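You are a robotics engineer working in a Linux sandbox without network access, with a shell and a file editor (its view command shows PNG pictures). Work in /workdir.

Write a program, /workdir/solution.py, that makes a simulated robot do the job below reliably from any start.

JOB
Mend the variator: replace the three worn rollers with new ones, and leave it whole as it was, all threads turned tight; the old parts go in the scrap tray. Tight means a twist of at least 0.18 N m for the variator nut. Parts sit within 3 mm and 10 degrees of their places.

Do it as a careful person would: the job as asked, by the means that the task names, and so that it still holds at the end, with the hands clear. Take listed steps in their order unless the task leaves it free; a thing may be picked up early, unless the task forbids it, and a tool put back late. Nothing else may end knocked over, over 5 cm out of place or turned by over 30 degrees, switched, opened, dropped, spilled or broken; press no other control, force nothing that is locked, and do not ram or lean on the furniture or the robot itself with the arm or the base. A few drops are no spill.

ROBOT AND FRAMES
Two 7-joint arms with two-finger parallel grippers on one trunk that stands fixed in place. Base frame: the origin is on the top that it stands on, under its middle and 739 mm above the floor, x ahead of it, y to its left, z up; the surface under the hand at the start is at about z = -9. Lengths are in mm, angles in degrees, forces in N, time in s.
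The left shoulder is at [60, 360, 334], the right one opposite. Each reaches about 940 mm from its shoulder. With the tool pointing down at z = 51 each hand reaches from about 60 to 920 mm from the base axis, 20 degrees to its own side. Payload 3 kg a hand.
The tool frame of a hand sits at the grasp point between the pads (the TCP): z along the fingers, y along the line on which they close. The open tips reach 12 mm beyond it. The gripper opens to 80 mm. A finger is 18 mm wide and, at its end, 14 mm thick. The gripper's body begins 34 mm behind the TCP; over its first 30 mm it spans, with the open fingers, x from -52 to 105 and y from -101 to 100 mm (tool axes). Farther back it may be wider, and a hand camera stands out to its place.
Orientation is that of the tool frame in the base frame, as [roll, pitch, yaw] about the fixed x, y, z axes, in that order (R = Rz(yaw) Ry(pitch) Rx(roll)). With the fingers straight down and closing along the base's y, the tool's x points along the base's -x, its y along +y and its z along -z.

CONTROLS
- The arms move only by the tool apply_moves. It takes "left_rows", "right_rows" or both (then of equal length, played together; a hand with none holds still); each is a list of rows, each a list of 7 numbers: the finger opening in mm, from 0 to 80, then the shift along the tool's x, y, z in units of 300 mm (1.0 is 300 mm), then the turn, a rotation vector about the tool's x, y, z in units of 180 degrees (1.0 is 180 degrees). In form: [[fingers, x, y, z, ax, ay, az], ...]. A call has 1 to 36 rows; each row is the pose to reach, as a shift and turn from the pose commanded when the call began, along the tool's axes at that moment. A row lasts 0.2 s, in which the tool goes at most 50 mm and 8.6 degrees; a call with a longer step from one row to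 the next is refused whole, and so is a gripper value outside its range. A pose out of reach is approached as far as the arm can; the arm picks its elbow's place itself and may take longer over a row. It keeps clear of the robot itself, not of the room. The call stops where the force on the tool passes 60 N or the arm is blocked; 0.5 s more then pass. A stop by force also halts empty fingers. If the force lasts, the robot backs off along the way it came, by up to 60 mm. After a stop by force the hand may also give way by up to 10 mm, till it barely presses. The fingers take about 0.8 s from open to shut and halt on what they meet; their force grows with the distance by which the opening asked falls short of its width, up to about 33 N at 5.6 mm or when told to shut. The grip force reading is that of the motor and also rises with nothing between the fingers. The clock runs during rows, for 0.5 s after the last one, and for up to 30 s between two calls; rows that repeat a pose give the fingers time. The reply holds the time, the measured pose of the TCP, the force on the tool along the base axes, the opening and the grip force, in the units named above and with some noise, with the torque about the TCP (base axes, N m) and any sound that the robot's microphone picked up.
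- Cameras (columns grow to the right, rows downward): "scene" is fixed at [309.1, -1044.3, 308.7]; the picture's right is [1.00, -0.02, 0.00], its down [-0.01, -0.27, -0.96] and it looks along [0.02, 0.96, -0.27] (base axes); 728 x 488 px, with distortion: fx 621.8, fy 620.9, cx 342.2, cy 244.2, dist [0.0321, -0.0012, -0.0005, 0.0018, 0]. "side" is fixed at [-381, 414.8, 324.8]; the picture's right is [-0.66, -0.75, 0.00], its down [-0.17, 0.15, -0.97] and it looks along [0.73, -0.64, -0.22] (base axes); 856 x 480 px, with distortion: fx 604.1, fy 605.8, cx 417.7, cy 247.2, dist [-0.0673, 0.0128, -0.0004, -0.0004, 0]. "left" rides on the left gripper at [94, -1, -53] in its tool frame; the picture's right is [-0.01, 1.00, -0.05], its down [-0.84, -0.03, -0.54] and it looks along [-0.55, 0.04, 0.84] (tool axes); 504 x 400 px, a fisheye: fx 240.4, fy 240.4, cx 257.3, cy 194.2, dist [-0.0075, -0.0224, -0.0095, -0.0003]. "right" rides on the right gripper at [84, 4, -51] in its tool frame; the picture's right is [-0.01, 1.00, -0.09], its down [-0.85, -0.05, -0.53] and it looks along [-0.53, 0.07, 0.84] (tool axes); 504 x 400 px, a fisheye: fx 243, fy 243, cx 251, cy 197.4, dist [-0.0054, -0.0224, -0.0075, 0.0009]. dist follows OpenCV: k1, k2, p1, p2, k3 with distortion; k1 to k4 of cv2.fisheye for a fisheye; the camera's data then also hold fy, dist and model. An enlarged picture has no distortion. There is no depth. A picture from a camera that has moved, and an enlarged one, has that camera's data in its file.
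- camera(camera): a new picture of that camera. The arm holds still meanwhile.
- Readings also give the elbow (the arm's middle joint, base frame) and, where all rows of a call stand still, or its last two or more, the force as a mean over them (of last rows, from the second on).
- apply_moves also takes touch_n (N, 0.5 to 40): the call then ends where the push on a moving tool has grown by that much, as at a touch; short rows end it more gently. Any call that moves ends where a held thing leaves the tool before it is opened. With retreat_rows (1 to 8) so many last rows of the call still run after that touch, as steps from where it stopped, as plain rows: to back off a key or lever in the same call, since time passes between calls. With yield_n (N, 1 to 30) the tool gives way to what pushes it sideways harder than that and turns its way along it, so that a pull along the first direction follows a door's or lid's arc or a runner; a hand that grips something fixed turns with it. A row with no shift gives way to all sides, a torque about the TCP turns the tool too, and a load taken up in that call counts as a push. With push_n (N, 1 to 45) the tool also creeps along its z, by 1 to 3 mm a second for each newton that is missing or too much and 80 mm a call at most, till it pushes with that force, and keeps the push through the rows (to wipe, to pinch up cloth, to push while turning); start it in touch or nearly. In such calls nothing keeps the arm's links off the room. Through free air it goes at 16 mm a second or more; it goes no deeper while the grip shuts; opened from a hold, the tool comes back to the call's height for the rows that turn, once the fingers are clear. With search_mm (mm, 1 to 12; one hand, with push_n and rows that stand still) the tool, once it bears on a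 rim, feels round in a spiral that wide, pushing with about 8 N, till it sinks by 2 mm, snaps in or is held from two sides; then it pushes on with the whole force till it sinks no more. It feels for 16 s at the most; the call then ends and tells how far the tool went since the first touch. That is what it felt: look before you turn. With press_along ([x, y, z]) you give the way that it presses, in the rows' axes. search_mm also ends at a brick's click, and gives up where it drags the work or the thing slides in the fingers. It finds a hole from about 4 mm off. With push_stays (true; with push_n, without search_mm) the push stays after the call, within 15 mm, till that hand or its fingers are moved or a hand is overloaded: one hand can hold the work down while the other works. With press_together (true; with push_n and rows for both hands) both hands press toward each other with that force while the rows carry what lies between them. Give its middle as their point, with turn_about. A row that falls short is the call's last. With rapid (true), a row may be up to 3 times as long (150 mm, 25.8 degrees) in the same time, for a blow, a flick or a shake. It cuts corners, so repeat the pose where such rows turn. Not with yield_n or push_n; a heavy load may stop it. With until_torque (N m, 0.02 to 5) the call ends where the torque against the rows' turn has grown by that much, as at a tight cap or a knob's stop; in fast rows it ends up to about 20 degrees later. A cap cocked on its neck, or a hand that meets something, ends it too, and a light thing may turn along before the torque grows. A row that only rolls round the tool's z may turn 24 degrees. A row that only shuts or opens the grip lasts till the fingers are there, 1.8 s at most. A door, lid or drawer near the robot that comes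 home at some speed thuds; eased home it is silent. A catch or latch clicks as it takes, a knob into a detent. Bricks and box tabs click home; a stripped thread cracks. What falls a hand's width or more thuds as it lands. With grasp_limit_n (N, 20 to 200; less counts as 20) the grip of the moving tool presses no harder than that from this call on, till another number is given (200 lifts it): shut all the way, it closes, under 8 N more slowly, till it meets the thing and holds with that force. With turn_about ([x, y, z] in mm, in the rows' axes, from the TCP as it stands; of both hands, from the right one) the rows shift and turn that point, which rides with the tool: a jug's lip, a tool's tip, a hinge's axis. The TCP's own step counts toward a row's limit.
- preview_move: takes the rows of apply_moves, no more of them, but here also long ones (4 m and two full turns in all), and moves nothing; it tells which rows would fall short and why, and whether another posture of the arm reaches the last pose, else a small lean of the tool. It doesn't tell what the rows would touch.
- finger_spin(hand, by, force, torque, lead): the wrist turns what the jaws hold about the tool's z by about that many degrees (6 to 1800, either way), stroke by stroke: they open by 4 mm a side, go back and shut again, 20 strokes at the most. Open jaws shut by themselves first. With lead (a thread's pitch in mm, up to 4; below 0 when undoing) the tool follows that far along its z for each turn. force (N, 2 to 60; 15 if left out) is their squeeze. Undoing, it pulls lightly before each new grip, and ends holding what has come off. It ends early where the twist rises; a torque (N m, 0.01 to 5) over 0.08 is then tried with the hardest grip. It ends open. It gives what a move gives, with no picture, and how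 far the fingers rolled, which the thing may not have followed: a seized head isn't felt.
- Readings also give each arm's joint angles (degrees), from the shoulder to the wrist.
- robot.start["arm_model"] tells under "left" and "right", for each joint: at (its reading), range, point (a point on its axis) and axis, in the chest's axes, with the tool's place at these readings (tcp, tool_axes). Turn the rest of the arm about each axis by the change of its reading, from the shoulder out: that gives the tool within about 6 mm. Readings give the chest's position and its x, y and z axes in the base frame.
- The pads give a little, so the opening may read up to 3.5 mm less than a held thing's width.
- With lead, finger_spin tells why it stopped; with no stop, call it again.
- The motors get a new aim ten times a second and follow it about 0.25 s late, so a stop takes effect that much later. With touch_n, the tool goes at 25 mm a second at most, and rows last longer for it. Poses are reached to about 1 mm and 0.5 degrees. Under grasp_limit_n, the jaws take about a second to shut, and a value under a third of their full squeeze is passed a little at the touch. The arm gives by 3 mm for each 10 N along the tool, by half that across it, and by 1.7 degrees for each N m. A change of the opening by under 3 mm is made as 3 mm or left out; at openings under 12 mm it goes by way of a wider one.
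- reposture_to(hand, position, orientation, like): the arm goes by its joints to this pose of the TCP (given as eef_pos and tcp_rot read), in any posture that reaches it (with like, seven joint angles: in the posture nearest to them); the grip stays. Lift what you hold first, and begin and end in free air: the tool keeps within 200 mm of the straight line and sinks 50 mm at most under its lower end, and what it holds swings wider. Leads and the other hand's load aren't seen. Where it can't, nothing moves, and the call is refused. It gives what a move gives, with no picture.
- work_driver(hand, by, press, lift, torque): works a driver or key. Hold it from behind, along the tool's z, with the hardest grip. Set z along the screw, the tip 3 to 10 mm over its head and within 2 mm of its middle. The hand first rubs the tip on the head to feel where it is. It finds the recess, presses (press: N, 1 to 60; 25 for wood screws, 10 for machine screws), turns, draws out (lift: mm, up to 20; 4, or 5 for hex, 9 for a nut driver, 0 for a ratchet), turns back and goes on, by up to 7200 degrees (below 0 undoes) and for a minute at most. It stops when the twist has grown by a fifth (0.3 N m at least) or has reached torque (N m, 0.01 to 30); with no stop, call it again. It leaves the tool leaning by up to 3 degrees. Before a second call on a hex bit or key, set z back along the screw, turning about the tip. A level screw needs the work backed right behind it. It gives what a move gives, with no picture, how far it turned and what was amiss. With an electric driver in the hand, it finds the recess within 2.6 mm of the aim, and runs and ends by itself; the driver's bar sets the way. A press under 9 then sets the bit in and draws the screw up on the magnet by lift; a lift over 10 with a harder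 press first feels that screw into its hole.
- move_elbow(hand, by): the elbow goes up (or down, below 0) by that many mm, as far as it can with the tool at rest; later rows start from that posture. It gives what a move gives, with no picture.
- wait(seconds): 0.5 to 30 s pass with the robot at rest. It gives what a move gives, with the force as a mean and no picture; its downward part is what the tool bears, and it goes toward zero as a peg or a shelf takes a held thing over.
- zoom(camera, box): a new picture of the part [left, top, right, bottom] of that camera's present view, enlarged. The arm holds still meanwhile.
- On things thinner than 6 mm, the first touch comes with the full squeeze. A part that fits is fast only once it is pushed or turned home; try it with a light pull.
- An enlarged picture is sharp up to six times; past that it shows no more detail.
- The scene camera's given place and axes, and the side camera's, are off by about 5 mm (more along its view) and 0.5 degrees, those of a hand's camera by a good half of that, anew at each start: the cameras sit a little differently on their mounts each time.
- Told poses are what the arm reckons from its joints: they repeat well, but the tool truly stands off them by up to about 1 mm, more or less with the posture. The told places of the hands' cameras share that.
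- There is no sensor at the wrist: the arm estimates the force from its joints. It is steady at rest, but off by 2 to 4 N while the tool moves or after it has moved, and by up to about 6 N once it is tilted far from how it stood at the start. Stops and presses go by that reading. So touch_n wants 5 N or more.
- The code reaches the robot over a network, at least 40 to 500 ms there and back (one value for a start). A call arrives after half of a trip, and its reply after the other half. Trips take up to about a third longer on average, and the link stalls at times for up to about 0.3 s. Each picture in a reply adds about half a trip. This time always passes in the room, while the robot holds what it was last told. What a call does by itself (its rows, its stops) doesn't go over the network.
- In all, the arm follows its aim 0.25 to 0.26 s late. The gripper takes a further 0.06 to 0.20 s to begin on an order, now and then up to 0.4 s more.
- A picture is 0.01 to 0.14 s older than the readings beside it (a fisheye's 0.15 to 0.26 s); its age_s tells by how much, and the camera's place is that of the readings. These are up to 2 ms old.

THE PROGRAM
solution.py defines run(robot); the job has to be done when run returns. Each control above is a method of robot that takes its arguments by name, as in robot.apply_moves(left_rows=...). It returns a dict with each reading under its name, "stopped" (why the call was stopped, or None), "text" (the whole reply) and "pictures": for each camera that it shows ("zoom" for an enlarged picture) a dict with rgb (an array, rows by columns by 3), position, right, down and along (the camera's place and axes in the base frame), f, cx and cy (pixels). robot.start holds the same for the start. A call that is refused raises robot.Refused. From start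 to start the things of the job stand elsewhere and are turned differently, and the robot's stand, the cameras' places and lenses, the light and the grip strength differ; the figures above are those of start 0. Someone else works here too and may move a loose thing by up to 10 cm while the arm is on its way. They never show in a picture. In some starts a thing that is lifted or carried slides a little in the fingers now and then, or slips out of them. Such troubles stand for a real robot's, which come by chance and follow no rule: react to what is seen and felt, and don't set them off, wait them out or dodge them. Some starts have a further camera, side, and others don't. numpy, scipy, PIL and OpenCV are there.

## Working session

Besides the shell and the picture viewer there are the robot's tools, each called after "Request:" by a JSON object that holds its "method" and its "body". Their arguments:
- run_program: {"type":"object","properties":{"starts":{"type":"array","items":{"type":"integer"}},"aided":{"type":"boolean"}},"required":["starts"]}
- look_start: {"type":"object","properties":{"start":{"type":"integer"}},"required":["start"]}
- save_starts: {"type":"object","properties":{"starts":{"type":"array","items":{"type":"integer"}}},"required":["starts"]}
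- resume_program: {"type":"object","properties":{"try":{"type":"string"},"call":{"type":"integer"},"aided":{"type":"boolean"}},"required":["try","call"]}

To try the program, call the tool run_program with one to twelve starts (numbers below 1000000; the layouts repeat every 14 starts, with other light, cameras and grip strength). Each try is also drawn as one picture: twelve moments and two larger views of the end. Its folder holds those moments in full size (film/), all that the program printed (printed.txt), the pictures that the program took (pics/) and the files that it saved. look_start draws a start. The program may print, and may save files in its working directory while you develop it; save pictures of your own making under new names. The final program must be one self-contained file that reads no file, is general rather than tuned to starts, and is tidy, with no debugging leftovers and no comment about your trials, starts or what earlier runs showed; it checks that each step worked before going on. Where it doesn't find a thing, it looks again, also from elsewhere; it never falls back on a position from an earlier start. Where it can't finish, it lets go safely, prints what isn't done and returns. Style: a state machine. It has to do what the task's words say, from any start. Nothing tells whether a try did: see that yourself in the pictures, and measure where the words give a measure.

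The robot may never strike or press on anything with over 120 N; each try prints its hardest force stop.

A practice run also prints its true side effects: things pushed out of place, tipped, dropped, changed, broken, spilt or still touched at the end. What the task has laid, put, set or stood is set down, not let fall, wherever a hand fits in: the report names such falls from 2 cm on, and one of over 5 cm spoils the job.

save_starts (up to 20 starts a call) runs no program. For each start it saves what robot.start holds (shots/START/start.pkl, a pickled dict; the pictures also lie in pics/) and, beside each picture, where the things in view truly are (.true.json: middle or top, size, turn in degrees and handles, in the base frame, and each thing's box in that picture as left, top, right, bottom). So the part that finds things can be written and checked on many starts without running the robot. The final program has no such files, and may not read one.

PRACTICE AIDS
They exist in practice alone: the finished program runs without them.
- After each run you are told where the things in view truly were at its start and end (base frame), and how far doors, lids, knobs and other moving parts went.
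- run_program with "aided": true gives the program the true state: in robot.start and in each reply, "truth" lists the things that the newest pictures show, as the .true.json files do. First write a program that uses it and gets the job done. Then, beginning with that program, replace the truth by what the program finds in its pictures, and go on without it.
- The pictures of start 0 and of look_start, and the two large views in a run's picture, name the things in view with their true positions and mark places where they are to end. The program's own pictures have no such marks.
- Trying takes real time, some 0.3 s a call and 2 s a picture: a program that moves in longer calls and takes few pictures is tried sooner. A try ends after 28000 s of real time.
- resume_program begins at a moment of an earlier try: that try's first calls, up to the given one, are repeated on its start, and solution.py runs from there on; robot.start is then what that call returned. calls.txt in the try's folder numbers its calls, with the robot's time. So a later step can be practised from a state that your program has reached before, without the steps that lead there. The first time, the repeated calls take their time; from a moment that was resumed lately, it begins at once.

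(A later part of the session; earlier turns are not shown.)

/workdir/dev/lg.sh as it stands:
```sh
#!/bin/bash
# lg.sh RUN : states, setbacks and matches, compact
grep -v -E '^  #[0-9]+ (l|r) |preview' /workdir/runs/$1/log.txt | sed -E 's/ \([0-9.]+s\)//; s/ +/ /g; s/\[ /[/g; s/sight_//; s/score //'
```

```bash
cd /workdir && sed -n 471,1100p dev/p3_job.py
```

```text
                self.home = self.home or self.variator
            if self.variator and not self.bench:
                board, close = self.find_blue(wide, design.board_edges, design.board)
                self.bench = board and Bench(wide, close, board, self.variator, design)
            if self.variator and self.bench:
                return
        raise Setback("the variator or the roller board is not in sight")

    def slide_near(self):
        """Slides the variator to where the hand can lean over each of its seats."""
        place = self.bench.work_place(self.variator)
        if place:
            self.slide_to(place)
        self.placed = True

    def measure(self):
        """Learns the camera's mount and the variator's size by sight, and its height by touch."""
        arm, rough, sightings = self.arm, self.variator, []
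        for turn, height in ((110, 225), (110, 135), (0, 135), (0, 225), (-110, 225), (-110, 135)):
            hover = pointing(rough.p + UP * height, arm.easy_yaw(rough.p) + turn)
            arm.travel([[hover]], self.table + CLEAR)
            view = self.look(rough.place(drum(80, 10, 60)))
            score, pose = match(view, self.design.variator[self.level], view.at_any_size(rough),
                                16, (3, 3, 5, 1, 1, 2), cell=0.6)
            if score < 0.55:
                self.variator, self.placed = None, False
                raise Setback("the variator is not where it was")
            sightings.append((view, pose))
        mount, scale, variator = calibrate(arm.mount, sightings)
        gear = Design(scale).parts["gear"]
        on_gear = pointing(variator.p + UP * (gear.seat + gear.height + FINGER_TIP), facing(arm.pose))
        arm.jaws(32 * scale)
        arm.move(on_gear.raised(28))
        if arm.creep(on_gear.raised(10), step=3) and not arm.creep(on_gear.raised(-10), step=0.6):
            error = arm.pose.p[2] - on_gear.p[2]
        else:
            raise Setback("the gear is not felt where it is seen")
        print("  CAL", mount.p - arm.mount.p, round(scale, 4), variator.p, round(error, 2))
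        arm.mount, self.design = mount.raised(-error), Design(scale)
        self.variator = variator.raised(error)
        self.table, self.measured, self.bench = self.variator.p[2], True, None
        arm.move(hover)
        arm.jaws(80)

    def undo_nut(self):
        """Unscrews the nut stroke by stroke, till a light pull lifts it."""
        arm, lead = self.arm, self.design.pitch * STROKE / 360
        nut = self.grip_nut(-STROKE / 2)
        arm.roll(-1, PRESS)
        arm.roll(-39, step=5)
        arm.roll(40 - STROKE, -lead - PRESS)
        for _ in range(11):
            self.regrip_nut(nut, -STROKE)
            hold = arm.pose.inverse() @ Pose(nut.pose.p, about("z", facing(arm.pose) - nut.part.grip))
            arm.roll(-STROKE, -lead)
            near_the_end = nut.pose.p[2] > self.table + self.design.shaft_top - 6
            if near_the_end and arm.creep(arm.pose.raised(7), step=1):
                self.level -= 1
                self.lift(Item(nut.kind, nut.part, arm.pose @ hold), 20)
                return
        raise Setback("the nut does not come off")

    def take_off(self):
        """Lifts the top part off the shaft."""
        item = self.top_part(self.work_yaw())
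        rise = self.design.shaft_top - item.part.seat
        self.grasp(item, item.part.grasp(item.pose, self.work_yaw()), item.part.width, 8)
        self.level -= 1
        self.lift(item, rise + 10)

    def lay_down(self):
        """Lays the held part on a free place of the board or the table."""
        item, others, plate = self.held, list(self.lying), self.design.parts["plate"]
        if self.level:
            spots = self.bench.spots(plate, self.variator, others)
            others += [Item("plate", plate, spot) for spot in spots[:1]]
        hand = item.pose.inverse()
        goals = [spot.turned("z", -facing(hand)) @ hand
                 for spot in self.bench.spots(item.part, self.variator, others)]
        if not goals:
            raise Setback(f"there is no free place for the {item.kind}")
        goal = goals[self.arm.travel([[goal.raised(40), goal] for goal in goals], self.table + CLEAR)]
        if not 0.5 < self.lower(goal.raised(-4), 28, 28) < 6.5:
            self.check_load()
            self.bench.bare = [bare & ~self.bench.under(goal.place(drum(12, 0, 0)))
                               for bare in self.bench.bare]
            raise Setback(f"the place for the {item.kind} is not flat")
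        self.let_go(8, 55)
        item.pose = item.pose.levelled()
        if not self.sight_lying(item, 8):
            raise Setback(f"the {item.kind} is not seen where it was laid")
        self.lying.append(item)

    def inspect(self):
        """Sees what lies in each seat of the open variator."""
        yaw, roller = nearest_turn(self.work_yaw(), facing(self.arm.pose), 60), self.design.roller
        seats = dict.fromkeys(SEATS, ASKEW)
        for turn in (0, 60, -60):
            view = self.visit_shaft(yaw + turn)
            view.hide(self.variator.place(drum(7, 50, self.design.shaft_top)))
            places = {angle: self.variator @ self.design.seat(angle)
                      for angle in SEATS if seats[angle] == ASKEW}
            if self.cream is None:
                colours = [view.colour(seat.place(roller.patch)) for seat in places.values()]
                self.cream = np.median(sorted(colours, key=sum)[WORN_COUNT:], axis=0)
            for angle, seat in places.items():
                seats[angle] = self.stuff(view, roller, seat)
                if seats[angle] == NEW:
                    score, pose = match(view, roller.shape, [seat], 3, ON_GROUND)
                    if score < 0.42 or apart(pose.p, seat.p) > 2.5 or gap(pose, seat)[1] > 9:
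                        seats[angle] = ASKEW
            if ASKEW not in seats.values():
                break
        self.seats = seats
        self.renewed = len(self.seats_with(NEW)) == len(SEATS)

    def extract(self):
        """Pinches a worn roller by its ends and lifts it out of its seat."""
        angle = self.seats_with(WORN, ASKEW)[0]
        kind, play = (WORN, 3.6) if self.seats[angle] == WORN else (NEW, 8)
        item = Item(kind, self.design.roller, self.visit_seat(angle))
        grip = pointing(item.middle + UP * 3.2, item.pose.yaw, LEAN, PAD_CORNER)
        self.grasp(item, grip, self.design.roller_length, play, 16)
        self.seats[angle] = None
        self.lift(item, 30)

    def sight_tray(self, view, middle, half):
        score, pose = find_slabs(view, (*middle[:2], self.table), half, RED, TRAY_SIZE)[0]
        print("  tray", round(float(score), 2), pose.p, round(pose.yaw))
        self.tray = pose if score > 0.57 else None
        return self.tray

    def in_tray(self, place):
        return self.tray and all(abs(self.tray.inverse().place(place)[:2]) < np.divide(TRAY_SIZE[:2], 2))

    def find_tray(self):
        if not any(self.sight_tray(wide, BENCH_MIDDLE, BENCH_HALF) for wide in self.lookouts()):
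            raise Setback("the scrap tray is not in sight")

    def scrap(self):
        """Sets the held roller down in the scrap tray."""
        tray, yaw = self.tray, heading(self.arm.shoulder - self.tray.p)
        floor = tray.raised(TRAY_FLOOR + self.held.part.height / 2)
        in_row = floor.place((30 * (self.scrapped - 1), 0, 0))
        nearest = min(floor.place(box((76, 46, 0))), key=lambda spot: apart(spot, LEFT_BASE))
        goals = [pointing(spot, yaw, lean, self.held.middle)
                 for spot, lean in ((in_row, 25), (in_row, 36), (nearest, 36), (nearest, 46))
                 if apart(spot, LEFT_BASE) < 790 + 2.5 * lean or lean > 40]
        goal = goals[self.arm.travel([[goal.at_height(self.table + CLEAR), goal] for goal in goals],
                                     self.table + CLEAR)]
        if not self.sight_tray(self.look(), tray.p, 220) or apart(self.tray.p, tray.p) > 20:
            raise Setback("the scrap tray is not where it was")
        if self.lower(goal.shifted(self.tray.p - tray.p).raised(-3), 45, 45) > 23:
            raise Setback("the roller does not get down into the tray")
        self.check_load()
        self.scrapped += 1
        self.let_go(6, 50)

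    def hunt(self):
        """Looks for a kind of thing whose place is not known: on the shaft, then on the bench."""
        kind, design = self.missing()[0], self.design
        near = self.bench.board.p if self.last_seen is None or kind == NEW else self.last_seen
        if kind == STACK[self.level]:
            self.visit_shaft(self.work_yaw())
            if self.sight_on_shaft(kind):
                self.level += 1
                return
        forms = [design.parts[kind]] if kind in STACK else [design.roller, design.standing_roller]
        count = len(self.seats_with(None)) if kind == NEW else 1
        self.arm.jaws(80)
        for wide in self.lookouts():
            places = find_blobs(wide, (*BENCH_MIDDLE, self.table + 12), BENCH_HALF, forms[0].radius, 24)
            for place in sorted(places, key=lambda place: apart(place, near)):
                if apart(place, self.variator.p) < 60 or self.in_tray(place) or any(
                        apart(place, item.pose.p) < item.part.radius + 4 for item in self.lying):
                    continue
                for part in forms:
                    item = Item(kind, part, Pose(self.bench.ground(place)))
                    if self.sight_lying(item, part.radius, 0.55):
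                        self.lying.append(item)
                        count -= 1
                        break
                if not count:
                    break
            if kind not in self.missing():
                return
        raise Setback(f"the {kind} is not in sight")

    def fetch(self):
        """Picks up the thing that is wanted next."""
        def ease(item):
            ways = self.ways_to_take(item)
            return -item.misses, -ways[0][1] if ways else -99, apart(item.pose.p, LEFT_BASE)

        item = max((item for item in self.lying if item.kind == self.wanted()), key=ease)
        for _ in range(3):
            ways, before = self.ways_to_take(item), item.pose
            if not ways:
                break
            hover = self.table + np.interp(apart(before.p, LEFT_BASE), (200, 320), (75, CLEAR))
            tool, width, play = ways[self.arm.travel([[way[0].raised(50), way[0]] for way in ways], hover)]
            self.arm.jaws(width + play)
            if not self.sight_lying(item, 12):
                self.lying.remove(item)
                self.last_seen = before.p
                raise Setback(f"the {item.kind} is not where it was")
            turn = nearest_turn(item.pose.yaw - before.yaw, 0, item.part.period)
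            if apart(item.pose.p, before.p) < 6 and abs(turn) < 12:
                item.misses += 1
                tool = Pose(item.pose.p, about("z", turn)) @ tool.shifted(-before.p)
                self.grasp(item, tool, width, play, 22)
                self.lying.remove(item)
                self.lift(item, 30)
                return
        raise Setback(f"the fingers find no way to the {item.kind}")

    def seat_roller(self):
        """Lowers the held roller into an empty seat, as far as the fingers fit."""
        seat = self.visit_seat(self.seats_with(None)[0])
        self.sight_load()
        goal = pointing(seat.p + UP * self.held.part.height / 2, seat.yaw, LEAN, self.held.middle)
        lowest = pointing(seat.p + UP * 15 * self.design.scale, seat.yaw, LEAN, PAD_CORNER)
        self.insert(goal.at_height(max(goal.p[2], lowest.p[2])), 16, 1.8, SIDEWAYS)
        self.seats = None
        self.let_go(4, 85)

    def put_on(self):
        """Puts the held part on the shaft."""
        arm, item, part = self.arm, self.held, self.held.part
        yaw = arm.easy_yaw(self.variator.p) + STROKE / 2 if item.kind == "nut" else self.work_yaw()
        yaw = nearest_turn(self.variator.yaw + facing(item.pose.inverse()), yaw, part.period)
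        self.visit_shaft(yaw, back=30 if item.kind == "plate" else 0)
        self.sight_load()
        hand = item.pose.inverse()
        rest = self.design.shaft_top - 3.2 if item.kind == "nut" else part.seat
        seat = Pose(self.variator.p + UP * rest,
                    about("z", nearest_turn(self.variator.yaw, yaw - facing(hand), part.period)))
        goal = seat @ hand
        entry = goal.raised(self.design.shaft_top - 5 - rest)
        self.insert(entry, 18, 3.4, AROUND)
        if item.kind != "nut":
            self.insert(goal.raised(-1.5), arm.pose.p[2] - goal.p[2] + 1.5, 2.8, TURNED)
        self.let_go(8, self.table + CLEAR - arm.pose.p[2])
        self.level += 1
        self.top_part(yaw)

    def run_down_nut(self):
        """Screws the nut down stroke by stroke, till the twist rises."""
        nut = self.grip_nut(STROKE / 2)
        for _ in range(10):
            if not self.arm.roll(STROKE, self.design.pitch * STROKE / 360, until_torque=0.15):
                break
            self.regrip_nut(nut, STROKE)
        self.arm.jaws(nut.part.width + 8.5)
        self.nut_down = True

    def tighten(self):
        """Presses the variator on the table by its nut, and turns the nut till it is tight."""
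        arm = self.arm
        nut = self.grip_nut(45)
        if nut.pose.p[2] < self.table + nut.part.seat + 2.5:
            arm.roll(-6, PRESS, step=2)
            slack = []
            for _ in range(4):
                arm.roll(0.5)
                slack.append(arm.torque)
            twists = [0.0]
            while len(twists) < 50 and not self.tight:
                arm.roll(2.5)
                twists.append(arm.torque - np.mean(slack))
                self.tight = min(twists[-2:]) > TWIST
        arm.roll(0.1, -PRESS)
        arm.jaws(nut.part.width + 8.5)
        if not self.tight:
            self.nut_down = False
            raise Setback("the nut is not tight yet")
        self.top_part(facing(arm.pose))

    def slide_back(self):
        """Slides the variator back to where it stood."""
        self.slide_to(self.home.at_height(self.table))

    def recover(self):
        """Takes stock of what the hand holds, and draws it clear."""
        arm = self.arm
        arm.jaws(arm.opening)
        if self.held and arm.width < 5:
            print(f"The {self.held.kind} was dropped.")
            if self.held.kind in (WORN, NEW):
                self.seats = None
            self.held, self.last_seen = None, arm.pose.p
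        if not self.held and not arm.opening:
            arm.jaws(min(arm.width + 7, 80))
        arm.move(arm.pose.at_height(max(arm.pose.p[2], arm.headroom)), step=6)

    def undone(self):
        """What is still to do."""
        steps = {"the worn rollers are not all in the scrap tray": self.scrapped >= WORN_COUNT,
                 "the new rollers are not all in their seats": self.renewed,
                 f"not back on the shaft: {', '.join(STACK[self.level:])}": self.level == len(STACK),
                 "the nut is not tightened": self.tight}
        return [step for step, done in steps.items() if not done]

    def leave(self):
        """Takes the hand clear, after laying down what it may still hold."""
        for step in (self.recover, self.lay_down, self.recover, self.lay_down, self.withdraw):
            try:
                if self.held or step != self.lay_down:
                    step()
            except (Setback, self.arm.robot.Refused) as setback:
                print(f"LEAVE: {setback}")

    def withdraw(self):
        self.arm.follow(self.arm.approach(self.arm.pose, self.arm.headroom)[1::-1])


def run(robot):
    job, setbacks = Job(robot), Counter()
    state = job.next_state()
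    for _ in range(120):
        if state is State.DONE or max(setbacks.values(), default=0) > PATIENCE:
            break
        print(state.name)
        try:
            getattr(job, state.name.lower())()
            state = job.next_state()
        except (Setback, robot.Refused) as setback:
            print(f"{state.name}: {setback}")
            setbacks[state, str(setback)] += 1
            state = State.RECOVER
    job.leave()
    print(f"Not done: {'; '.join(job.undone())}." if job.undone() else "Done: the variator is mended.")
```

```bash
cd /workdir && for s in 2 11 12; do echo == $s; dev/lg.sh 016_start$s | grep -E '^[A-Z]' | tr '\n' ';' | cut -c1-3000; echo; done
```

```text
== 2
MAKE_ROOM;SURVEY;SLIDE_NEAR;MEASURE;SURVEY;UNDO_NUT;LAY_DOWN;TAKE_OFF;LAY_DOWN;TAKE_OFF;LAY_DOWN;TAKE_OFF;LAY_DOWN;INSPECT;FIND_TRAY;EXTRACT;SCRAP;EXTRACT;SCRAP;EXTRACT;SCRAP;HUNT;FETCH;SEAT_ROLLER;INSPECT;FETCH;LAY_DOWN;FETCH;SEAT_ROLLER;INSPECT;FETCH;SEAT_ROLLER;INSPECT;FETCH;PUT_ON;PUT_ON: the plate does not go into its place;RECOVER;PUT_ON;PUT_ON: the plate does not go into its place;RECOVER;LAY_DOWN;FETCH;PUT_ON;FETCH;PUT_ON;FETCH;FETCH: the left arm was held up;RECOVER;The washer was dropped.;HUNT;FETCH;FETCH: the fingers met something beside the washer;RECOVER;FETCH;FETCH: the fingers met something beside the washer;RECOVER;FETCH;FETCH: the fingers met something beside the washer;RECOVER;FETCH;FETCH: the fingers met something beside the washer;RECOVER;FETCH;FETCH: the fingers met something beside the washer;Not done: not back on the shaft: washer, nut; the nut is not tightened.;

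== 11
MAKE_ROOM;SURVEY;SLIDE_NEAR;MEASURE;SURVEY;UNDO_NUT;LAY_DOWN;TAKE_OFF;LAY_DOWN;TAKE_OFF;LAY_DOWN;TAKE_OFF;LAY_DOWN;INSPECT;FIND_TRAY;EXTRACT;SCRAP;EXTRACT;SCRAP;EXTRACT;EXTRACT: the left arm does not reach [211. -105. 131.];RECOVER;EXTRACT;EXTRACT: the left arm does not reach [211. -105. 131.];RECOVER;EXTRACT;EXTRACT: the left arm does not reach [211. -105. 131.];RECOVER;EXTRACT;EXTRACT: the left arm does not reach [211. -105. 131.];RECOVER;EXTRACT;EXTRACT: the left arm does not reach [211. -105. 131.];Not done: the worn rollers are not all in the scrap tray; the new rollers are not all in their seats; not back on the shaft: plate, gear, washer, nut; the nut is not tightened.;

== 12
MAKE_ROOM;SURVEY;MEASURE;SURVEY;UNDO_NUT;LAY_DOWN;TAKE_OFF;LAY_DOWN;TAKE_OFF;LAY_DOWN;TAKE_OFF;LAY_DOWN;INSPECT;FIND_TRAY;EXTRACT;SCRAP;EXTRACT;SCRAP;EXTRACT;SCRAP;HUNT;FETCH;SEAT_ROLLER;INSPECT;FETCH;SEAT_ROLLER;INSPECT;FETCH;SEAT_ROLLER;INSPECT;FETCH;PUT_ON;PUT_ON: the plate does not go into its place;RECOVER;PUT_ON;PUT_ON: the plate does not go into its place;RECOVER;LAY_DOWN;FETCH;PUT_ON;PUT_ON: the plate does not go into its place;RECOVER;PUT_ON;PUT_ON: the plate does not go into its place;RECOVER;LAY_DOWN;FETCH;PUT_ON;PUT_ON: the plate does not go into its place;Not done: not back on the shaft: plate, gear, washer, nut; the nut is not tightened.;
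```

```bash
cd /workdir && awk '/^PUT_ON/{f=1} f' runs/016_start12/log.txt | sed -E 's/ \([0-9.]+s\)//; s/ +/ /g; s/\[ /[/g; s/J\[[^]]*\]//' | cut -c1-170 | head -70
```

```text
PUT_ON
 #329 l apply13 t496.7 [282.2 -117.8 163.6] y-86.8 l0.1 w25.0 F[-2.6 1.1 -0.9] Mz0.25  
 #330 v52 m68 sight_variator<visit_shaft score 0.77 at [280. -88. -0.9] off [-0.1 -0.2 -0.4] yaw -116.9 tilt 0.1
 #331 v53 m69 sight_load<put_on score 0.76 at [282.1 -117.4 144.1] off [-0.2 0.3 -0.1] yaw -117.2 tilt 0.4
 #332 l apply5 t498.7 [279.4 -88.9 120.1] y-86.4 l-0.3 w25.0 F[-1.5 0.4 -1.3] Mz0.17  
 #333 l apply3 t499.8 [280.3 -88.1 115.8] y-86.4 l-0.3 w25.0 F[-2. 0. -1.6] Mz0.09  {'touch_n': 7.0} 
 #334 l apply3 t501.0 [280.6 -88.3 112.7] y-86.4 l-0.4 w25.0 F[-2. -0.4 -2.1] Mz0.22  {'touch_n': 7.0} 
 #335 l apply3 t502.1 [279.1 -88.5 107.8] y-86.9 l-0.3 w25.0 F[-2.3 -0.3 -2. ] Mz0.19  {'touch_n': 7.0} 
 #336 l apply2 t503.1 [280.5 -88. 104.7] y-86.4 l-0.3 w25.0 F[-2. -0.7 -2.2] Mz0.16  {'touch_n': 7.0} 
 #337 l apply3 t504.3 [280.7 -87.9 102. ] y-86.4 l-0.3 w25.0 F[-1.4 -0.7 -1.8] Mz0.1  {'touch_n': 7.0} 
 #338 l apply2 t505.2 [279.7 -88.1 101.7] y-86.4 l-0.4 w25.0 F[-1.2 -0.6 -2.1] Mz0.04  
 #339 l apply3 t506.4 [280. -88.7 98.4] y-86.4 l-0.3 w25.0 F[-1.1 -0.7 -2. ] Mz0.17  {'touch_n': 7.0} 
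 #340 l apply3 t507.6 [280.2 -88.1 95.1] y-86.8 l0.0 w25.0 F[-1.2 -0.5 -2.3] Mz0.22  {'touch_n': 7.0} 
 #341 l apply3 t508.8 [280.3 -88.1 91. ] y-86.3 l-0.0 w25.0 F[-1.1 -1.4 -1.5] Mz0.32  {'touch_n': 7.0} 
 #342 l apply3 t510.0 [279.7 -88.1 87.8] y-86.8 l-0.5 w25.0 F[0. -0.9 -0.6] Mz0.29  {'touch_n': 7.0} 
 #343 l apply3 t511.2 [279.9 -88.1 83.8] y-86.3 l-0.5 w24.6 F[-0.8 -1.7 -1. ] Mz0.07  {'touch_n': 7.0} 
 #344 l apply3 t512.3 [280. -88.3 80.4] y-86.3 l-0.0 w24.6 F[-0.9 -1. -0.4] Mz0.13  {'touch_n': 7.0} 
 #345 l apply3 t513.5 [279.9 -88.4 75.8] y-86.6 l-0.4 w24.6 F[-1.2 0. 0. ] Mz0.05  {'touch_n': 7.0} 
 #346 l apply2 t514.8 [280.1 -88.7 75.4] y-86.5 l-0.3 w24.6 F[-1.1 0.2 1. ] Mz0.05  {'touch_n': 7.0} stopped in row 2 (left hand): the force on the tool changed by as muc
 #347 l apply2 t515.8 [279.8 -88.2 80.5] y-87.6 l-0.4 w24.6 F[-0.3 -2.3 -1.8] Mz-0.01  
 #348 l apply3 t516.9 [279.9 -88. 77.7] y-87.7 l-0.4 w24.6 F[-4.6 -2.6 -0.2] Mz0.03  {'touch_n': 7.0} 
 #349 l apply4 t518.3 [280.6 -88.4 75.5] y-87.6 l-0.4 w24.6 F[-1.4 0.6 0.2] Mz0.04  {'touch_n': 7.0} stopped in row 4 (left hand): the force on the tool changed by as muc
 #350 l apply2 t519.2 [280.2 -87.7 80.1] y-85.2 l0.0 w24.6 F[-1.5 -1. -1.3] Mz0.08  
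 #351 l apply3 t520.4 [280.2 -87.8 77.3] y-85.3 l-0.0 w24.6 F[-1.8 0.2 -0.8] Mz0.12  {'touch_n': 7.0} 
 #352 l apply3 t521.8 [280. -88.1 75.6] y-85.8 l-0.5 w24.6 F[-1.9 1.6 3.2] Mz0.03  {'touch_n': 7.0} stopped in row 3 (left hand): the force on the tool changed by as much
 #353 l apply2 t522.7 [279.9 -88.1 80.4] y-88.3 l0.0 w24.6 F[-1.3 0.8 -0.4] Mz-0.03  
 #354 l apply3 t523.9 [280. -88.2 77.2] y-88.3 l-0.5 w24.6 F[-1.2 0.6 0. ] Mz0.1  {'touch_n': 7.0} 
 #355 l apply3 t525.1 [280.3 -88. 75.4] y-88.3 l-0.5 w24.6 F[-1.1 0.9 1.7] Mz0.16  {'touch_n': 7.0} stopped in row 3 (left hand): the force on the tool changed by as much
 #356 l apply2 t526.0 [280.1 -88.4 80.6] y-84.8 l-0.1 w24.6 F[-2.3 1.7 -1. ] Mz0.02  
 #357 l apply3 t527.2 [280. -88.3 76.6] y-84.3 l-0.2 w24.6 F[-1.9 -0.3 -0.4] Mz0.16  {'touch_n': 7.0} 
 #358 l apply3 t528.7 [280.1 -88.6 75. ] y-84.5 l-0.3 w24.6 F[-1.5 -0.8 0.3] Mz0.2  {'touch_n': 7.0} stopped in row 3 (left hand): the force on the tool changed by as muc
PUT_ON: the plate does not go into its place
RECOVER
 #359 l apply2 t529.7 [280.1 -88.6 75. ] y-84.5 l-0.3 w24.6 F[-1.6 -0.6 0.4] Mz0.18  
 #360 l apply16 t533.5 [279.7 -88.1 164.5] y-84.6 l-0.3 w24.6 F[-1.4 -0.3 -1.5] Mz0.17  
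PUT_ON
 #362 l apply5 t535.1 [282.2 -118.1 164.7] y-86.4 l-0.2 w24.6 F[-0.9 -0.5 -1.6] Mz0.24  
 #363 v54 m70 sight_variator<visit_shaft score 0.75 at [280. -87.7 -0.8] off [-0.1 0.3 -0.2] yaw -116.9 tilt 0.0
 #364 v55 m71 sight_load<put_on score 0.67 at [282.2 -117.7 145.3] off [0.1 0. 0.1] yaw -117.0 tilt 0.5
 #365 l apply5 t537.1 [280. -87.5 119.5] y-86.5 l-0.7 w24.6 F[-0.9 0.5 -1.4] Mz-0.02  
 #366 l apply3 t538.3 [279.7 -88. 115.1] y-86.5 l-0.7 w24.6 F[-0.6 0.3 -1. ] Mz0.29  {'touch_n': 7.0} 
 #367 l apply2 t539.2 [280. -87.7 112.7] y-86.0 l-0.7 w24.6 F[-1. 0.8 -0.6] Mz0.3  {'touch_n': 7.0} 
 #368 l apply3 t540.4 [280.1 -87.6 108.4] y-86.0 l-0.7 w24.6 F[-0.3 0.9 -0.8] Mz0.21  {'touch_n': 7.0} 
 #369 l apply3 t541.6 [279.9 -87.6 104.8] y-86.5 l-0.7 w24.6 F[-0.8 0.8 -1.1] Mz0.15  {'touch_n': 7.0} 
 #370 l apply3 t542.7 [279.6 -88. 101.8] y-86.5 l-0.7 w24.6 F[-1.5 1.1 -1.2] Mz0.1  {'touch_n': 7.0} 
 #371 l apply2 t543.7 [280.7 -88.1 101.5] y-86.0 l-0.7 w24.6 F[-2. 1.5 -1.1] Mz0.07  
 #372 l apply3 t544.9 [279.8 -87.5 98.9] y-86.5 l-0.7 w24.6 F[-1.6 -0.4 -1.2] Mz0.12  {'touch_n': 7.0} 
 #373 l apply3 t546.0 [280.1 -87.4 94.1] y-86.5 l-0.7 w24.6 F[-2.1 0. -1.1] Mz0.15  {'touch_n': 7.0} 
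 #374 l apply3 t547.2 [279.5 -87.4 90.8] y-86.0 l-0.7 w24.6 F[-0.9 1.2 -0.1] Mz0.23  {'touch_n': 7.0} 
 #375 l apply3 t548.3 [279.7 -88.3 87.8] y-86.0 l-0.7 w24.6 F[-1.5 1.5 -0.1] Mz0.24  {'touch_n': 7.0} 
 #376 l apply3 t549.5 [279.7 -88.1 84.1] y-86.5 l-0.7 w24.6 F[-1.4 0.4 0.3] Mz0.17  {'touch_n': 7.0} 
 #377 l apply3 t550.7 [280.1 -87.8 80. ] y-86.5 l-0.7 w24.6 F[-1.6 0. 0.2] Mz0.19  {'touch_n': 7.0} 
 #378 l apply3 t551.9 [280.2 -87.8 76.2] y-86.0 l-0.7 w24.6 F[-1.2 -0.3 -0.4] Mz0.21  {'touch_n': 7.0} 
 #379 l apply3 t553.4 [280.1 -88.2 75.5] y-86.5 l-0.7 w24.6 F[-1.7 0.4 0.7] Mz0.05  {'touch_n': 7.0} stopped in row 3 (left hand): the force on the tool changed by as muc
 #380 l apply2 t554.4 [280.2 -87.4 80.5] y-87.0 l-0.9 w24.6 F[-1.1 -3.1 -1.3] Mz0.09  
 #381 l apply3 t555.5 [280.2 -87.4 76.8] y-87.5 l-0.8 w24.6 F[-0.6 0.2 -0.4] Mz0.15  {'touch_n': 7.0} 
 #382 l apply3 t557.0 [280.1 -88.2 75.2] y-87.5 l-0.8 w24.6 F[-0.4 0. 1.1] Mz0.09  {'touch_n': 7.0} stopped in row 3 (left hand): the force on the tool changed by as much
 #383 l apply2 t558.0 [279.9 -87.3 80.2] y-85.0 l-0.6 w24.6 F[-0.1 -0.3 -1. ] Mz0.17  
 #384 l apply3 t559.1 [280.1 -87.3 76.9] y-85.5 l-0.6 w24.6 F[-0.3 0.2 -0.3] Mz0.14  {'touch_n': 7.0} 
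 #385 l apply3 t560.9 [279.8 -87.8 75.2] y-85.5 l-0.6 w24.6 F[-1.1 1.3 2.4] Mz0.24  {'touch_n': 7.0} stopped in row 3 (left hand): the force on the tool changed by as muc
 #386 l apply2 t561.9 [279.4 -87.5 80.1] y-88.0 l-1.1 w24.6 F[-1.1 0.3 -1.7] Mz0.15  
 #387 l apply3 t563.0 [280.1 -87.5 76.6] y-88.5 l-0.6 w24.6 F[-1.8 0.4 -0.9] Mz0.12  {'touch_n': 7.0} 
 #388 l apply3 t564.3 [279.8 -87.8 75.1] y-88.5 l-0.6 w24.6 F[-1.3 0.7 0.4] Mz0.1  {'touch_n': 7.0} stopped in row 3 (left hand): the force on the tool changed by as much
 #389 l apply2 t565.2 [280.1 -87.8 79.6] y-83.9 l-0.6 w24.6 F[-0.9 1.5 -1.6] Mz0.08  
 #390 l apply3 t566.4 [280.2 -88. 77.3] y-84.4 l-0.6 w24.6 F[-0.5 0.8 -1. ] Mz0.18  {'touch_n': 7.0} 
 #391 l apply3 t567.5 [280.2 -87.9 74.1] y-84.1 l-1.0 w24.6 F[-2.3 1.3 1.9] Mz0.38  {'touch_n': 7.0} 
 #392 l apply4 t569.0 [280. -87.9 72.8] y-84.2 l-0.8 w24.6 F[-0.4 0.1 -0.8] Mz0.22  {'touch_n': 7.0} stopped in row 4 (left hand): the force on the tool changed by as muc
PUT_ON: the plate does not go into its place
RECOVER
 #393 l apply2 t570.0 [280. -87.9 72.9] y-84.2 l-0.8 w24.6 F[-0.5 0.4 -1.3] Mz0.21  
```

```bash
cd /workdir && cat > dev/lf.sh <<'E'
#!/bin/bash
# lf.sh RUN FROM TO : full log between two call numbers
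awk -v a=$2 -v b=$3 '/^  #/{n=substr($1,2)+0} n>=a && n<=b' /workdir/runs/$1/log.txt | sed -E "s/ \([0-9.]+s\)//; s/ +/ /g; s/\[ /[/g; s/J\[[^]]*\]//; s/\{'touch_n': 7.0\}/T/; s/stopped in row ([0-9]+) \(left hand\): the force on the tool changed.*/STOP\1/; s/ l apply/ a/; s/sight_//; s/score //" | cut -c1-${4:-170}
E
chmod +x dev/lf.sh; grep -n -E '^[A-Z]|CAL' runs/016_start12/log.txt | head -16; dev/lf.sh 016_start12 140 175
```

```text
1:MAKE_ROOM
3:SURVEY
7:MEASURE
24:  CAL [-1.8 -0.1  2.6] 0.9476 [279.9 -88.3   0.6] -1.12
27:SURVEY
32:UNDO_NUT
93:LAY_DOWN
100:TAKE_OFF
111:LAY_DOWN
118:TAKE_OFF
129:LAY_DOWN
136:TAKE_OFF
147:LAY_DOWN
154:INSPECT
166:FIND_TRAY
169:EXTRACT
 #140 v21 m24 on_shaft<top_part 0.74 at [280.1 -87.8 47.8] off [0. 0. -0.] yaw -116.9 tilt 0.0
 #141 a2 t218.6 [280.1 -87.3 134.6] y-86.8 l0.0 w33.5 F[-1.6 -0.3 0.7] Mz0.26  
 #142 a5 t220.1 [279.8 -87.9 78.1] y-86.9 l0.0 w33.5 F[-1. 0.4 -0.1] Mz0.12  
 #143 a3 t221.3 [280.1 -88.1 75.5] y-86.8 l0.0 w33.5 F[-0.7 0.4 -0.3] Mz0.14  T 
 #144 a3 t222.5 [280.1 -88.3 71.5] y-86.8 l-0.0 w33.5 F[-1.6 -0.3 -1.1] Mz-0.02  T 
 #145 a3 t223.6 [280.2 -87.2 66.8] y-86.8 l0.0 w33.5 F[-0.8 -0.6 -0.1] Mz0.12  T 
 #146 a2 t224.8 [280.2 -87.3 67. ] y-86.8 l0.0 w25.0 F[-1.6 -1.1 -0.4] Mz0.13  
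 #147 a10 t227.3 [280.5 -87.3 115.4] y-86.8 l0.0 w24.6 F[-1.4 0.5 -2.8] Mz0.03  
LAY_DOWN
 #149 a11 t230.5 [192.5 59.6 59.8] y-70.3 l0.3 w24.6 F[-0.6 0.1 -0.5] Mz0.25  
 #150 a3 t231.7 [191.8 57.6 43.2] y-70.3 l0.2 w24.6 F[-1.4 -0.7 0.4] Mz0.24  
 #151 a20 t236.4 [192.2 57.8 17.7] y-69.9 l-0.1 w24.6 F[-1.5 1. 2. ] Mz0.11  T STOP20
 #152 a2 t237.6 [191.8 59. 17.6] y-69.9 l-0.1 w33.5 F[-2. 0.6 0.9] Mz0.19  
 #153 a5 t239.2 [192.2 58.5 72.8] y-69.9 l-0.1 w33.5 F[-1.8 0.3 0.4] Mz0.06  
 #154 v22 m25 lying<lay_down 0.80 at [192.4 57.6 -1.5] off [0.1 0.3 0. ] yaw -105.9 tilt 0.0
INSPECT
 #156 a11 t242.4 [280. -87. 134.9] y-86.7 l-0.2 w33.5 F[-1.1 0.1 0.1] Mz0.06  
 #157 v23 m26 variator<visit_shaft 0.77 at [279.8 -87.8 -0.6] off [-0.3 0.1 -0.1] yaw -116.8 tilt 0.1
 stuff [171.8 142.6 114.4] 0.0 0.0
 #157 v23 m27 inspect<run 0.71 at [265.9 -115.1 32.1] off [-0.4 -0.4 0. ] yaw -116.2 tilt 0.0
 stuff [167. 138.4 110.9] 0.0 0.0
 #157 v23 m28 inspect<run 0.67 at [296.9 -113.5 32.1] off [0.5 -0.5 0. ] yaw -56.6 tilt 0.0
 stuff [80.8 49.8 35.9] 0.27 0.09
 stuff [85.1 53.3 39.3] 0.26 0.07
 stuff [202.5 168.3 137.6] -0.0 -0.02
 #157 v23 m29 inspect<run 0.75 at [263.3 -62.4 32.1] off [-0.1 0.2 0. ] yaw 123.8 tilt 0.0
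 stuff [64.3 42.8 32.8] 0.2 0.03
FIND_TRAY
 #159 a18 t247.1 [366.8 -94. 382.1] y-0.1 l32.9 w33.5 F[-2.1 -0.5 -0.2] Mz0.17  
 tray 0.86 [325. -325. -0.5] 117
EXTRACT
 #161 a3 t249.8 [366.8 -94. 382.1] y-0.0 l32.9 w33.5 F[-2.1 -0.6 -0.4] Mz0.18  
 #162 l repos0 t252.8 [307.4 -86.4 190.3] y3.1 l28.2 w33.5 F[-1.1 -1.5 0.6] Mz0.02  
 #164 a4 t254.2 [307.8 -85.8 134.1] y3.4 l27.8 w33.5 F[-2.1 -0.8 0.5] Mz0.1  
 #165 v25 m30 variator<visit_seat 0.81 at [280.4 -87.7 -0.5] off [0.6 0. -0. ] yaw -116.9 tilt 0.3
 #166 a2 t255.8 [307.7 -85.7 134.1] y3.4 l27.8 w17.6 F[-2.1 -0.8 0.5] Mz0.1  
 #167 a5 t257.4 [308.5 -86.8 75.6] y2.9 l28.0 w17.6 F[-1.4 0.4 -0.2] Mz-0.01  
 #168 a4 t258.8 [308.3 -86.3 70.3] y3.3 l28.0 w17.6 F[-1.1 -0.1 0.5] Mz0.14  T 
 #169 a4 t260.1 [308.7 -86.2 64.7] y2.8 l28.0 w17.6 F[-0.9 0.3 0. ] Mz0.18  T 
 #170 a4 t261.5 [308.4 -85.8 59.9] y3.3 l27.9 w17.6 F[-1.7 0.4 2.3] Mz0.0  T 
 #171 a2 t262.6 [309.2 -86.2 59.8] y3.3 l27.9 w12.5 F[-1. 0.7 3.2] Mz0.06  
 #172 a6 t264.4 [307.9 -85.8 89. ] y3.3 l28.0 w12.5 F[-2.1 -0.2 -0.9] Mz0.0  
SCRAP
 #173 a5 t266.0 [308.2 -85.8 190.7] y3.4 l27.9 w12.5 F[-1.9 -0.3 1.3] Mz0.01  
 #174 l repos0 t271.6 [339.2 -159.8 190.6] y111.2 l25.0 w12.5 F[-1. 2. -0.5] Mz0.04  
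```

```bash
cd /workdir && n=$(awk '/^  #/{n=substr($1,2)+0} /^PUT_ON/{print n}' runs/016_start2/log.txt | tr '\n' ' '); echo $n; grep CAL runs/016_start2/log.txt; dev/lf.sh 016_start2 380 700 | grep -E 'STOP|^[A-Z]|m[0-9]+ ' | head -70
```

```text
355 389 391 423 443 493
  CAL [ 4.2 -1.2 -6.7] 0.9538 [ 352.9 -222.8   -4.6] -1.08
 #382 a3 t658.1 [354.3 -222.8 70.7] y-109.1 l-0.1 w24.7 F[0.9 -2.1 0.8] Mz-0.03  T STOP3
 #385 a3 t661.9 [354.5 -222.7 70.6] y-112.3 l-0.0 w24.7 F[1.3 -2.2 1.5] Mz-0.03  T STOP3
 #389 a4 t667.0 [354.4 -222.6 70.4] y-108.0 l-0.3 w24.7 F[-3. -1. 3.1] Mz0.15  T STOP3
PUT_ON: the plate does not go into its place
RECOVER
PUT_ON
 #394 v57 m74 variator<visit_shaft 0.79 at [354.4 -223.3 -5.7] off [0. -0.3 -0. ] yaw -140.1 tilt 0.1
 #395 v58 m75 load<put_on 0.64 at [343. -252.4 140.9] off [-0.2 -0.5 0.1] yaw -140.1 tilt 0.1
 #410 a4 t696.2 [354.6 -222.4 70.3] y-110.1 l-0.5 w24.7 F[0.7 -2.6 2.1] Mz-0.05  T STOP4
 #413 a3 t700.0 [354.8 -222. 70.5] y-110.7 l-0.4 w24.7 F[1.5 -1.1 1.2] Mz0.02  T STOP3
 #416 a3 t704.1 [354.9 -222.3 70.3] y-109.2 l-0.4 w24.7 F[2. -3.2 0.2] Mz0.05  T STOP3
 #419 a3 t708.4 [354.8 -222.4 70.3] y-112.0 l-0.4 w24.7 F[1.3 -0.1 -0.3] Mz-0.01  T STOP3
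 #423 a4 t714.0 [354.8 -222.2 67.8] y-107.4 l0.1 w24.7 F[1.7 -1.2 0.1] Mz0.11  T STOP4
PUT_ON: the plate does not go into its place
RECOVER
LAY_DOWN
 #429 a19 t729.2 [248.1 -123.4 12. ] y-70.0 l0.1 w24.7 F[2.8 -1.9 1.8] Mz0.05  T STOP19
 #432 v59 m76 lying<lay_down 0.81 at [248.8 -124.6 -7.2] off [0.3 -0.3 0.1] yaw -105.2 tilt 0.0
FETCH
 #436 v60 m77 lying<fetch 0.79 at [248.6 -124.3 -7.2] off [-0.2 0.3 0.1] yaw -105.1 tilt 0.0
PUT_ON
 #446 v61 m78 variator<visit_shaft 0.79 at [355.3 -223.1 -5.7] off [0.9 0.2 0. ] yaw -140.3 tilt 0.2
 #447 v62 m79 load<put_on 0.75 at [344.2 -251.2 140.6] off [0. 0.5 0.4] yaw -140.5 tilt 0.6
 #462 a4 t774.8 [355.4 -223. 70.3] y-110.0 l0.4 w24.7 F[2. -0.5 0.1] Mz0.03  T STOP3
 #465 a3 t779.2 [355.2 -223.3 70.3] y-110.5 l0.9 w24.6 F[0.5 -1.6 0.8] Mz0.07  T STOP3
 #468 a3 t783.2 [355.4 -222.6 70.2] y-108.6 l0.4 w24.7 F[2.1 -1.9 0.6] Mz-0.03  T STOP3
 #471 a3 t787.5 [354.9 -223.1 70.3] y-111.8 l0.5 w24.7 F[1.9 -1.5 1. ] Mz-0.13  T STOP3
 #481 v63 m80 variator<visit_shaft 0.85 at [355.5 -222.3 -5.8] off [0.3 0.8 -0.1] yaw -141.3 tilt 0.0
 #482 v64 m81 on_shaft<top_part 0.76 at [355.7 -222.3 42.9] off [0.1 -0. -0.1] yaw -141.4 tilt 0.0
FETCH
 #486 v65 m82 lying<fetch 0.76 at [377.8 -15.7 1.4] off [-0.1 -0.2 0. ] yaw -92.3 tilt 0.0
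PUT_ON
 #496 v66 m83 variator<visit_shaft 0.84 at [355.3 -222.4 -5.7] off [-0.3 -0.1 0. ] yaw -141.3 tilt 0.1
 #497 v67 m84 load<put_on 0.90 at [356.2 -223.2 116.4] off [0.2 0.1 0.3] yaw -114.1 tilt 0.3
 #515 v68 m85 variator<visit_shaft 0.83 at [355.6 -222.4 -5.6] off [0.3 0. 0.1] yaw -141.1 tilt 0.1
 #516 v69 m86 on_shaft<top_part 0.56 at [355.3 -223. 58.4] off [-0.3 -0.5 0. ] yaw -141.4 tilt 0.0
FETCH
 #520 v70 m87 lying<fetch 0.80 at [405.6 -72.1 -4.1] off [0.1 0.2 0. ] yaw -108.7 tilt 0.0
FETCH: the left arm was held up
RECOVER
The washer was dropped.
HUNT
 #533 v71 m88 variator<visit_shaft 0.85 at [355.6 -222.3 -5.7] off [-0. 0.1 0.1] yaw -141.2 tilt 0.1
 #534 v72 m89 on_shaft<hunt 0.14 at [356.5 -221.7 66.6] off [0.9 0.6 0. ] yaw -141.4 tilt 0.0
 #539 v74 m90 lying<hunt 0.95 at [413.4 -74.7 -5.7] off [5.4 4.4 0. ] yaw -0.5 tilt 0.0
FETCH
 #543 v75 m91 lying<fetch 0.91 at [412.9 -74.5 -5.7] off [-0.5 0.2 -0. ] yaw -2.4 tilt 0.0
 #547 a6 t892.5 [411.8 -74.5 19. ] y-80.2 l0.1 w33.6 F[1.1 -2.6 0.8] Mz0.01  T STOP5
FETCH: the fingers met something beside the washer
RECOVER
FETCH
 #553 v76 m92 lying<fetch 0.92 at [413.2 -74.4 -5.7] off [0.3 0.1 0. ] yaw -3.4 tilt 0.0
 #557 a6 t908.8 [413.5 -74.8 19.7] y-81.1 l-0.2 w33.6 F[1.5 -2.7 1.1] Mz0.15  T STOP5
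FETCH: the fingers met something beside the washer
RECOVER
FETCH
 #563 v77 m93 lying<fetch 0.87 at [413. -74.5 -5.7] off [-0.1 -0. -0. ] yaw -5.5 tilt 0.0
 #567 a6 t924.6 [412.3 -74.3 18.8] y-80.4 l0.1 w33.6 F[3.4 -3.4 1. ] Mz-0.04  T STOP5
FETCH: the fingers met something beside the washer
RECOVER
FETCH
 #573 v78 m94 lying<fetch 0.92 at [413.1 -74.5 -5.7] off [0. -0. 0.] yaw -6.6 tilt 0.0
 #578 a7 t942.3 [412.8 -74.3 15.5] y-80.4 l-0.2 w33.6 F[1.6 -1.6 0.9] Mz-0.06  T STOP3
FETCH: the fingers met something beside the washer
RECOVER
FETCH
 #584 v79 m95 lying<fetch 0.91 at [412.9 -74.5 -5.7] off [-0.1 -0.1 -0. ] yaw -7.7 tilt 0.0
 #589 a6 t960.0 [412.8 -74.6 13.4] y-80.5 l-0.2 w33.6 F[-0.4 -0.3 -0.1] Mz0.03  T STOP4
FETCH: the fingers met something beside the washer
Not done: not back on the shaft: washer, nut; the nut is not tightened.
```

```bash
cd /workdir && dev/lf.sh 016_start2 471 481; dev/lf.sh 016_start2 516 532;  dev/lf.sh 016_start2 543 549; grep -n '^346\|^ *346' runs/016_start12/calls.txt | cut -c1-400; dev/lf.sh 016_start12 393 700 | grep -E 'STOP|^[A-Z]|m[0-9]+ ' | head -40
```

```text
 #471 a3 t787.5 [354.9 -223.1 70.3] y-111.8 l0.5 w24.7 F[1.9 -1.5 1. ] Mz-0.13  T STOP3
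 #472 a2 t788.6 [355.3 -223.1 75.3] y-108.1 l0.7 w24.7 F[1.8 -1.3 1. ] Mz-0.17  
 #473 a3 t790.0 [355.4 -222.8 71.1] y-107.6 l0.5 w24.7 F[0.9 -2.3 0.8] Mz-0.08  T 
 #474 a3 t791.3 [355.5 -222.9 69.9] y-107.6 l0.6 w24.7 F[0.7 -2.2 4.2] Mz-0.02  T 
 #475 a4 t792.9 [355.1 -222.2 62.5] y-107.5 l0.4 w25.0 F[0.7 -2.6 1.2] Mz0.22  T 
 #476 a2 t794.0 [355.2 -222.3 61.5] y-108.0 l0.5 w24.8 F[0.2 -3.1 2.8] Mz0.31  T 
 #477 a2 t795.4 [354.9 -222.2 60.7] y-108.5 l0.4 w33.8 F[0.3 -3.2 2.5] Mz-0.01  
 #478 a6 t797.3 [355.6 -223.6 128.7] y-108.5 l0.5 w33.8 F[0.4 -0.5 -0.5] Mz0.07  
 #480 a7 t799.7 [355.3 -222.2 129.2] y-109.7 l0.0 w33.8 F[1.9 -1. 2.1] Mz0.23  
 #481 v63 m80 variator<visit_shaft 0.85 at [355.5 -222.3 -5.8] off [0.3 0.8 -0.1] yaw -141.3 tilt 0.0
 #516 v69 m86 on_shaft<top_part 0.56 at [355.3 -223. 58.4] off [-0.3 -0.5 0. ] yaw -141.4 tilt 0.0
FETCH
 #518 a11 t848.6 [405.4 -72.4 58.3] y-81.2 l0.1 w44.3 F[0.1 -1.9 0.9] Mz-0.13  
 #519 a2 t850.0 [405.3 -72.3 58.2] y-81.2 l0.1 w34.3 F[0.1 -1.8 0.9] Mz-0.12  
 #520 v70 m87 lying<fetch 0.80 at [405.6 -72.1 -4.1] off [0.1 0.2 0. ] yaw -108.7 tilt 0.0
 #521 a2 t851.6 [405.3 -72.3 58.2] y-81.2 l0.1 w34.3 F[0.1 -1.8 0.9] Mz-0.14  
 #522 a3 t853.0 [405.7 -71.9 31.4] y-80.7 l0.1 w34.3 F[-0.6 -0.6 1.9] Mz-0.14  
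 #523 a6 t854.9 [405. -71.9 23.1] y-80.7 l-0.2 w34.3 F[2.2 -2. 0.2] Mz-0.11  T 
 #524 a5 t856.6 [405.7 -72.6 15.8] y-80.7 l0.1 w34.3 F[1.9 -3. 1.5] Mz-0.17  T 
 #525 a5 t858.4 [405.7 -72.2 10. ] y-80.5 l0.0 w34.3 F[2. -1.2 3.1] Mz0.0  T 
 #526 a2 t859.7 [405.7 -72.2 9. ] y-80.5 l-0.0 w24.0 F[1.4 -1.1 1.3] Mz0.0  
 #527 a6 t860.7 [405.7 -71.9 18.3] y-80.5 l0.0 w0.0 F[1. -1.5 0.8] Mz-0.05  stopped in row 2 (left hand): the held thing left the tool; the commanded p 
FETCH: the left arm was held up
RECOVER
 #528 a2 t861.8 [405.7 -71.9 18.1] y-80.5 l0.0 w0.0 F[1.1 -1.5 0.8] Mz-0.05  
The washer was dropped.
 #529 a2 t863.2 [405.7 -71.9 18. ] y-80.5 l0.0 w6.0 F[1.2 -1.4 0.8] Mz-0.05  
 #530 a20 t868.0 [405.6 -71.7 129.8] y-80.5 l-0.0 w6.0 F[1.1 -2.5 -1.2] Mz-0.03  
HUNT
 #532 a9 t870.8 [355.5 -221.8 129.4] y-111.1 l-0.1 w6.0 F[2.6 -1.7 0.7] Mz-0.01  
 #543 v75 m91 lying<fetch 0.91 at [412.9 -74.5 -5.7] off [-0.5 0.2 -0. ] yaw -2.4 tilt 0.0
 #544 a2 t887.6 [413.7 -73.5 57.6] y-80.7 l0.2 w33.6 F[2. -1.9 -0.6] Mz-0.02  
 #545 a3 t888.9 [413.1 -75.5 28.7] y-80.2 l-0.1 w33.6 F[2.5 -1.5 0.8] Mz-0.09  
 #546 a5 t890.7 [413. -74.4 22.1] y-80.6 l0.1 w33.6 F[1.8 -1.5 0.4] Mz0.06  T 
 #547 a6 t892.5 [411.8 -74.5 19. ] y-80.2 l0.1 w33.6 F[1.1 -2.6 0.8] Mz0.01  T STOP5
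FETCH: the fingers met something beside the washer
RECOVER
 #548 a2 t893.7 [412.7 -74.2 18.9] y-80.3 l0.0 w33.6 F[0.8 -1.2 -0.2] Mz0.0  
 #549 a20 t898.4 [413.3 -73.8 129.3] y-80.3 l0.0 w33.6 F[-0.3 -2.2 1.9] Mz-0.13  
FETCH
346:346 514.8 s apply_moves
LAY_DOWN
 #398 a19 t583.0 [192. 57.9 17.6] y-69.8 l-0.7 w24.6 F[-2.2 0.5 0.2] Mz0.13  T STOP19
 #401 v56 m72 lying<lay_down 0.80 at [191.9 58.3 -1.8] off [-0.1 0.3 0.1] yaw -105.2 tilt 0.0
FETCH
 #405 v57 m73 lying<fetch 0.83 at [191.9 58.7 -1.7] off [-0. 0.4 0. ] yaw -105.2 tilt 0.0
PUT_ON
 #415 v58 m74 variator<visit_shaft 0.77 at [280. -87.6 -0.5] off [0.1 -0. 0. ] yaw -116.9 tilt 0.1
 #416 v59 m75 load<put_on 0.76 at [282.3 -118.2 144.5] off [-0.1 -0.1 0.1] yaw -117.2 tilt 0.4
 #430 a3 t620.7 [280.1 -86.8 74.4] y-86.7 l-0.4 w24.6 F[-2.1 0.4 1. ] Mz0.19  T STOP3
 #433 a3 t624.4 [280.1 -87.1 74.5] y-87.6 l-0.2 w24.6 F[-1.8 1.6 0.7] Mz0.17  T STOP3
 #436 a3 t627.8 [280.3 -87.1 74.7] y-85.3 l-0.1 w24.6 F[-0.6 0.4 0.6] Mz0.21  T STOP3
 #439 a3 t631.4 [279.7 -87.1 74.7] y-88.3 l-0.0 w24.6 F[-1.1 1.2 2.6] Mz0.29  T STOP3
 #443 a4 t636.1 [280.3 -87.6 72.2] y-84.3 l0.1 w24.6 F[-1.3 1. -0.4] Mz0.06  T STOP4
PUT_ON: the plate does not go into its place
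RECOVER
PUT_ON
 #448 v60 m76 variator<visit_shaft 0.77 at [280. -87.3 -0.7] off [-0.1 0.3 -0.2] yaw -116.9 tilt 0.2
 #449 v61 m77 load<put_on 0.66 at [281.9 -117.6 145.4] off [0.1 0.3 0.7] yaw -116.0 tilt 0.5
 #464 a4 t660.7 [280. -87.2 74.3] y-87.6 l-0.6 w24.6 F[-1. -0.7 0.8] Mz-0.02  T STOP3
 #467 a3 t664.2 [279.6 -86.6 74.2] y-88.6 l-0.3 w24.6 F[-0.7 -0.3 0.4] Mz0.11  T STOP3
 #470 a4 t667.8 [279.9 -86.8 74.1] y-86.8 l-0.6 w24.6 F[-1. 0.4 0. ] Mz0.23  T STOP4
 #473 a3 t671.6 [280.1 -86.9 74.1] y-89.9 l-0.6 w24.6 F[-1. -0.1 0.4] Mz0.08  T STOP3
 #476 a3 t675.2 [279.9 -87.1 74.2] y-85.7 l-0.6 w24.6 F[-2.2 1.4 0.4] Mz0.19  T STOP3
PUT_ON: the plate does not go into its place
RECOVER
LAY_DOWN
 #482 a19 t689.0 [194.4 57.9 16.4] y-70.0 l-0.8 w24.6 F[-1.9 1.6 1.7] Mz0.24  T STOP19
 #485 v62 m78 lying<lay_down 0.80 at [191.7 57.1 -1.8] off [-2.9 -0.3 0.1] yaw -105.3 tilt 0.0
FETCH
 #489 v63 m79 lying<fetch 0.80 at [191.6 57.3 -1.8] off [-0.1 0.1 0.1] yaw -105.3 tilt 0.0
PUT_ON
 #499 v64 m80 variator<visit_shaft 0.77 at [279.9 -87.3 -0.4] off [-0.1 -0.1 0.1] yaw -116.9 tilt 0.1
 #500 v65 m81 load<put_on 0.76 at [281.9 -117.9 145.5] off [-0.3 0.4 0.2] yaw -117.2 tilt 0.3
 #515 a3 t727.9 [279.9 -87.7 74.6] y-86.5 l-0.4 w24.6 F[-2.6 0.4 0.4] Mz0.27  T STOP3
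 #518 a3 t731.4 [280.1 -87.4 74.8] y-87.8 l-0.1 w24.6 F[-1.6 -0.5 0.1] Mz0.1  T STOP3
 #521 a4 t734.8 [280.1 -87.7 74.9] y-85.4 l-0.2 w24.6 F[-1.4 -0.2 0. ] Mz0.15  T STOP4
 #524 a3 t738.4 [279.9 -87.7 74.8] y-88.3 l-0.3 w24.6 F[-1.2 0.2 1.3] Mz0.23  T STOP3
 #528 a4 t743.2 [280.1 -87.8 72.2] y-84.3 l-0.3 w24.6 F[-1.8 -0.8 2.3] Mz0.34  T STOP4
PUT_ON: the plate does not go into its place
 #536 a19 t760.1 [192.8 57.4 16.9] y-70.0 l-0.2 w24.6 F[-1.6 -0.3 0.2] Mz0.09  T STOP19
```

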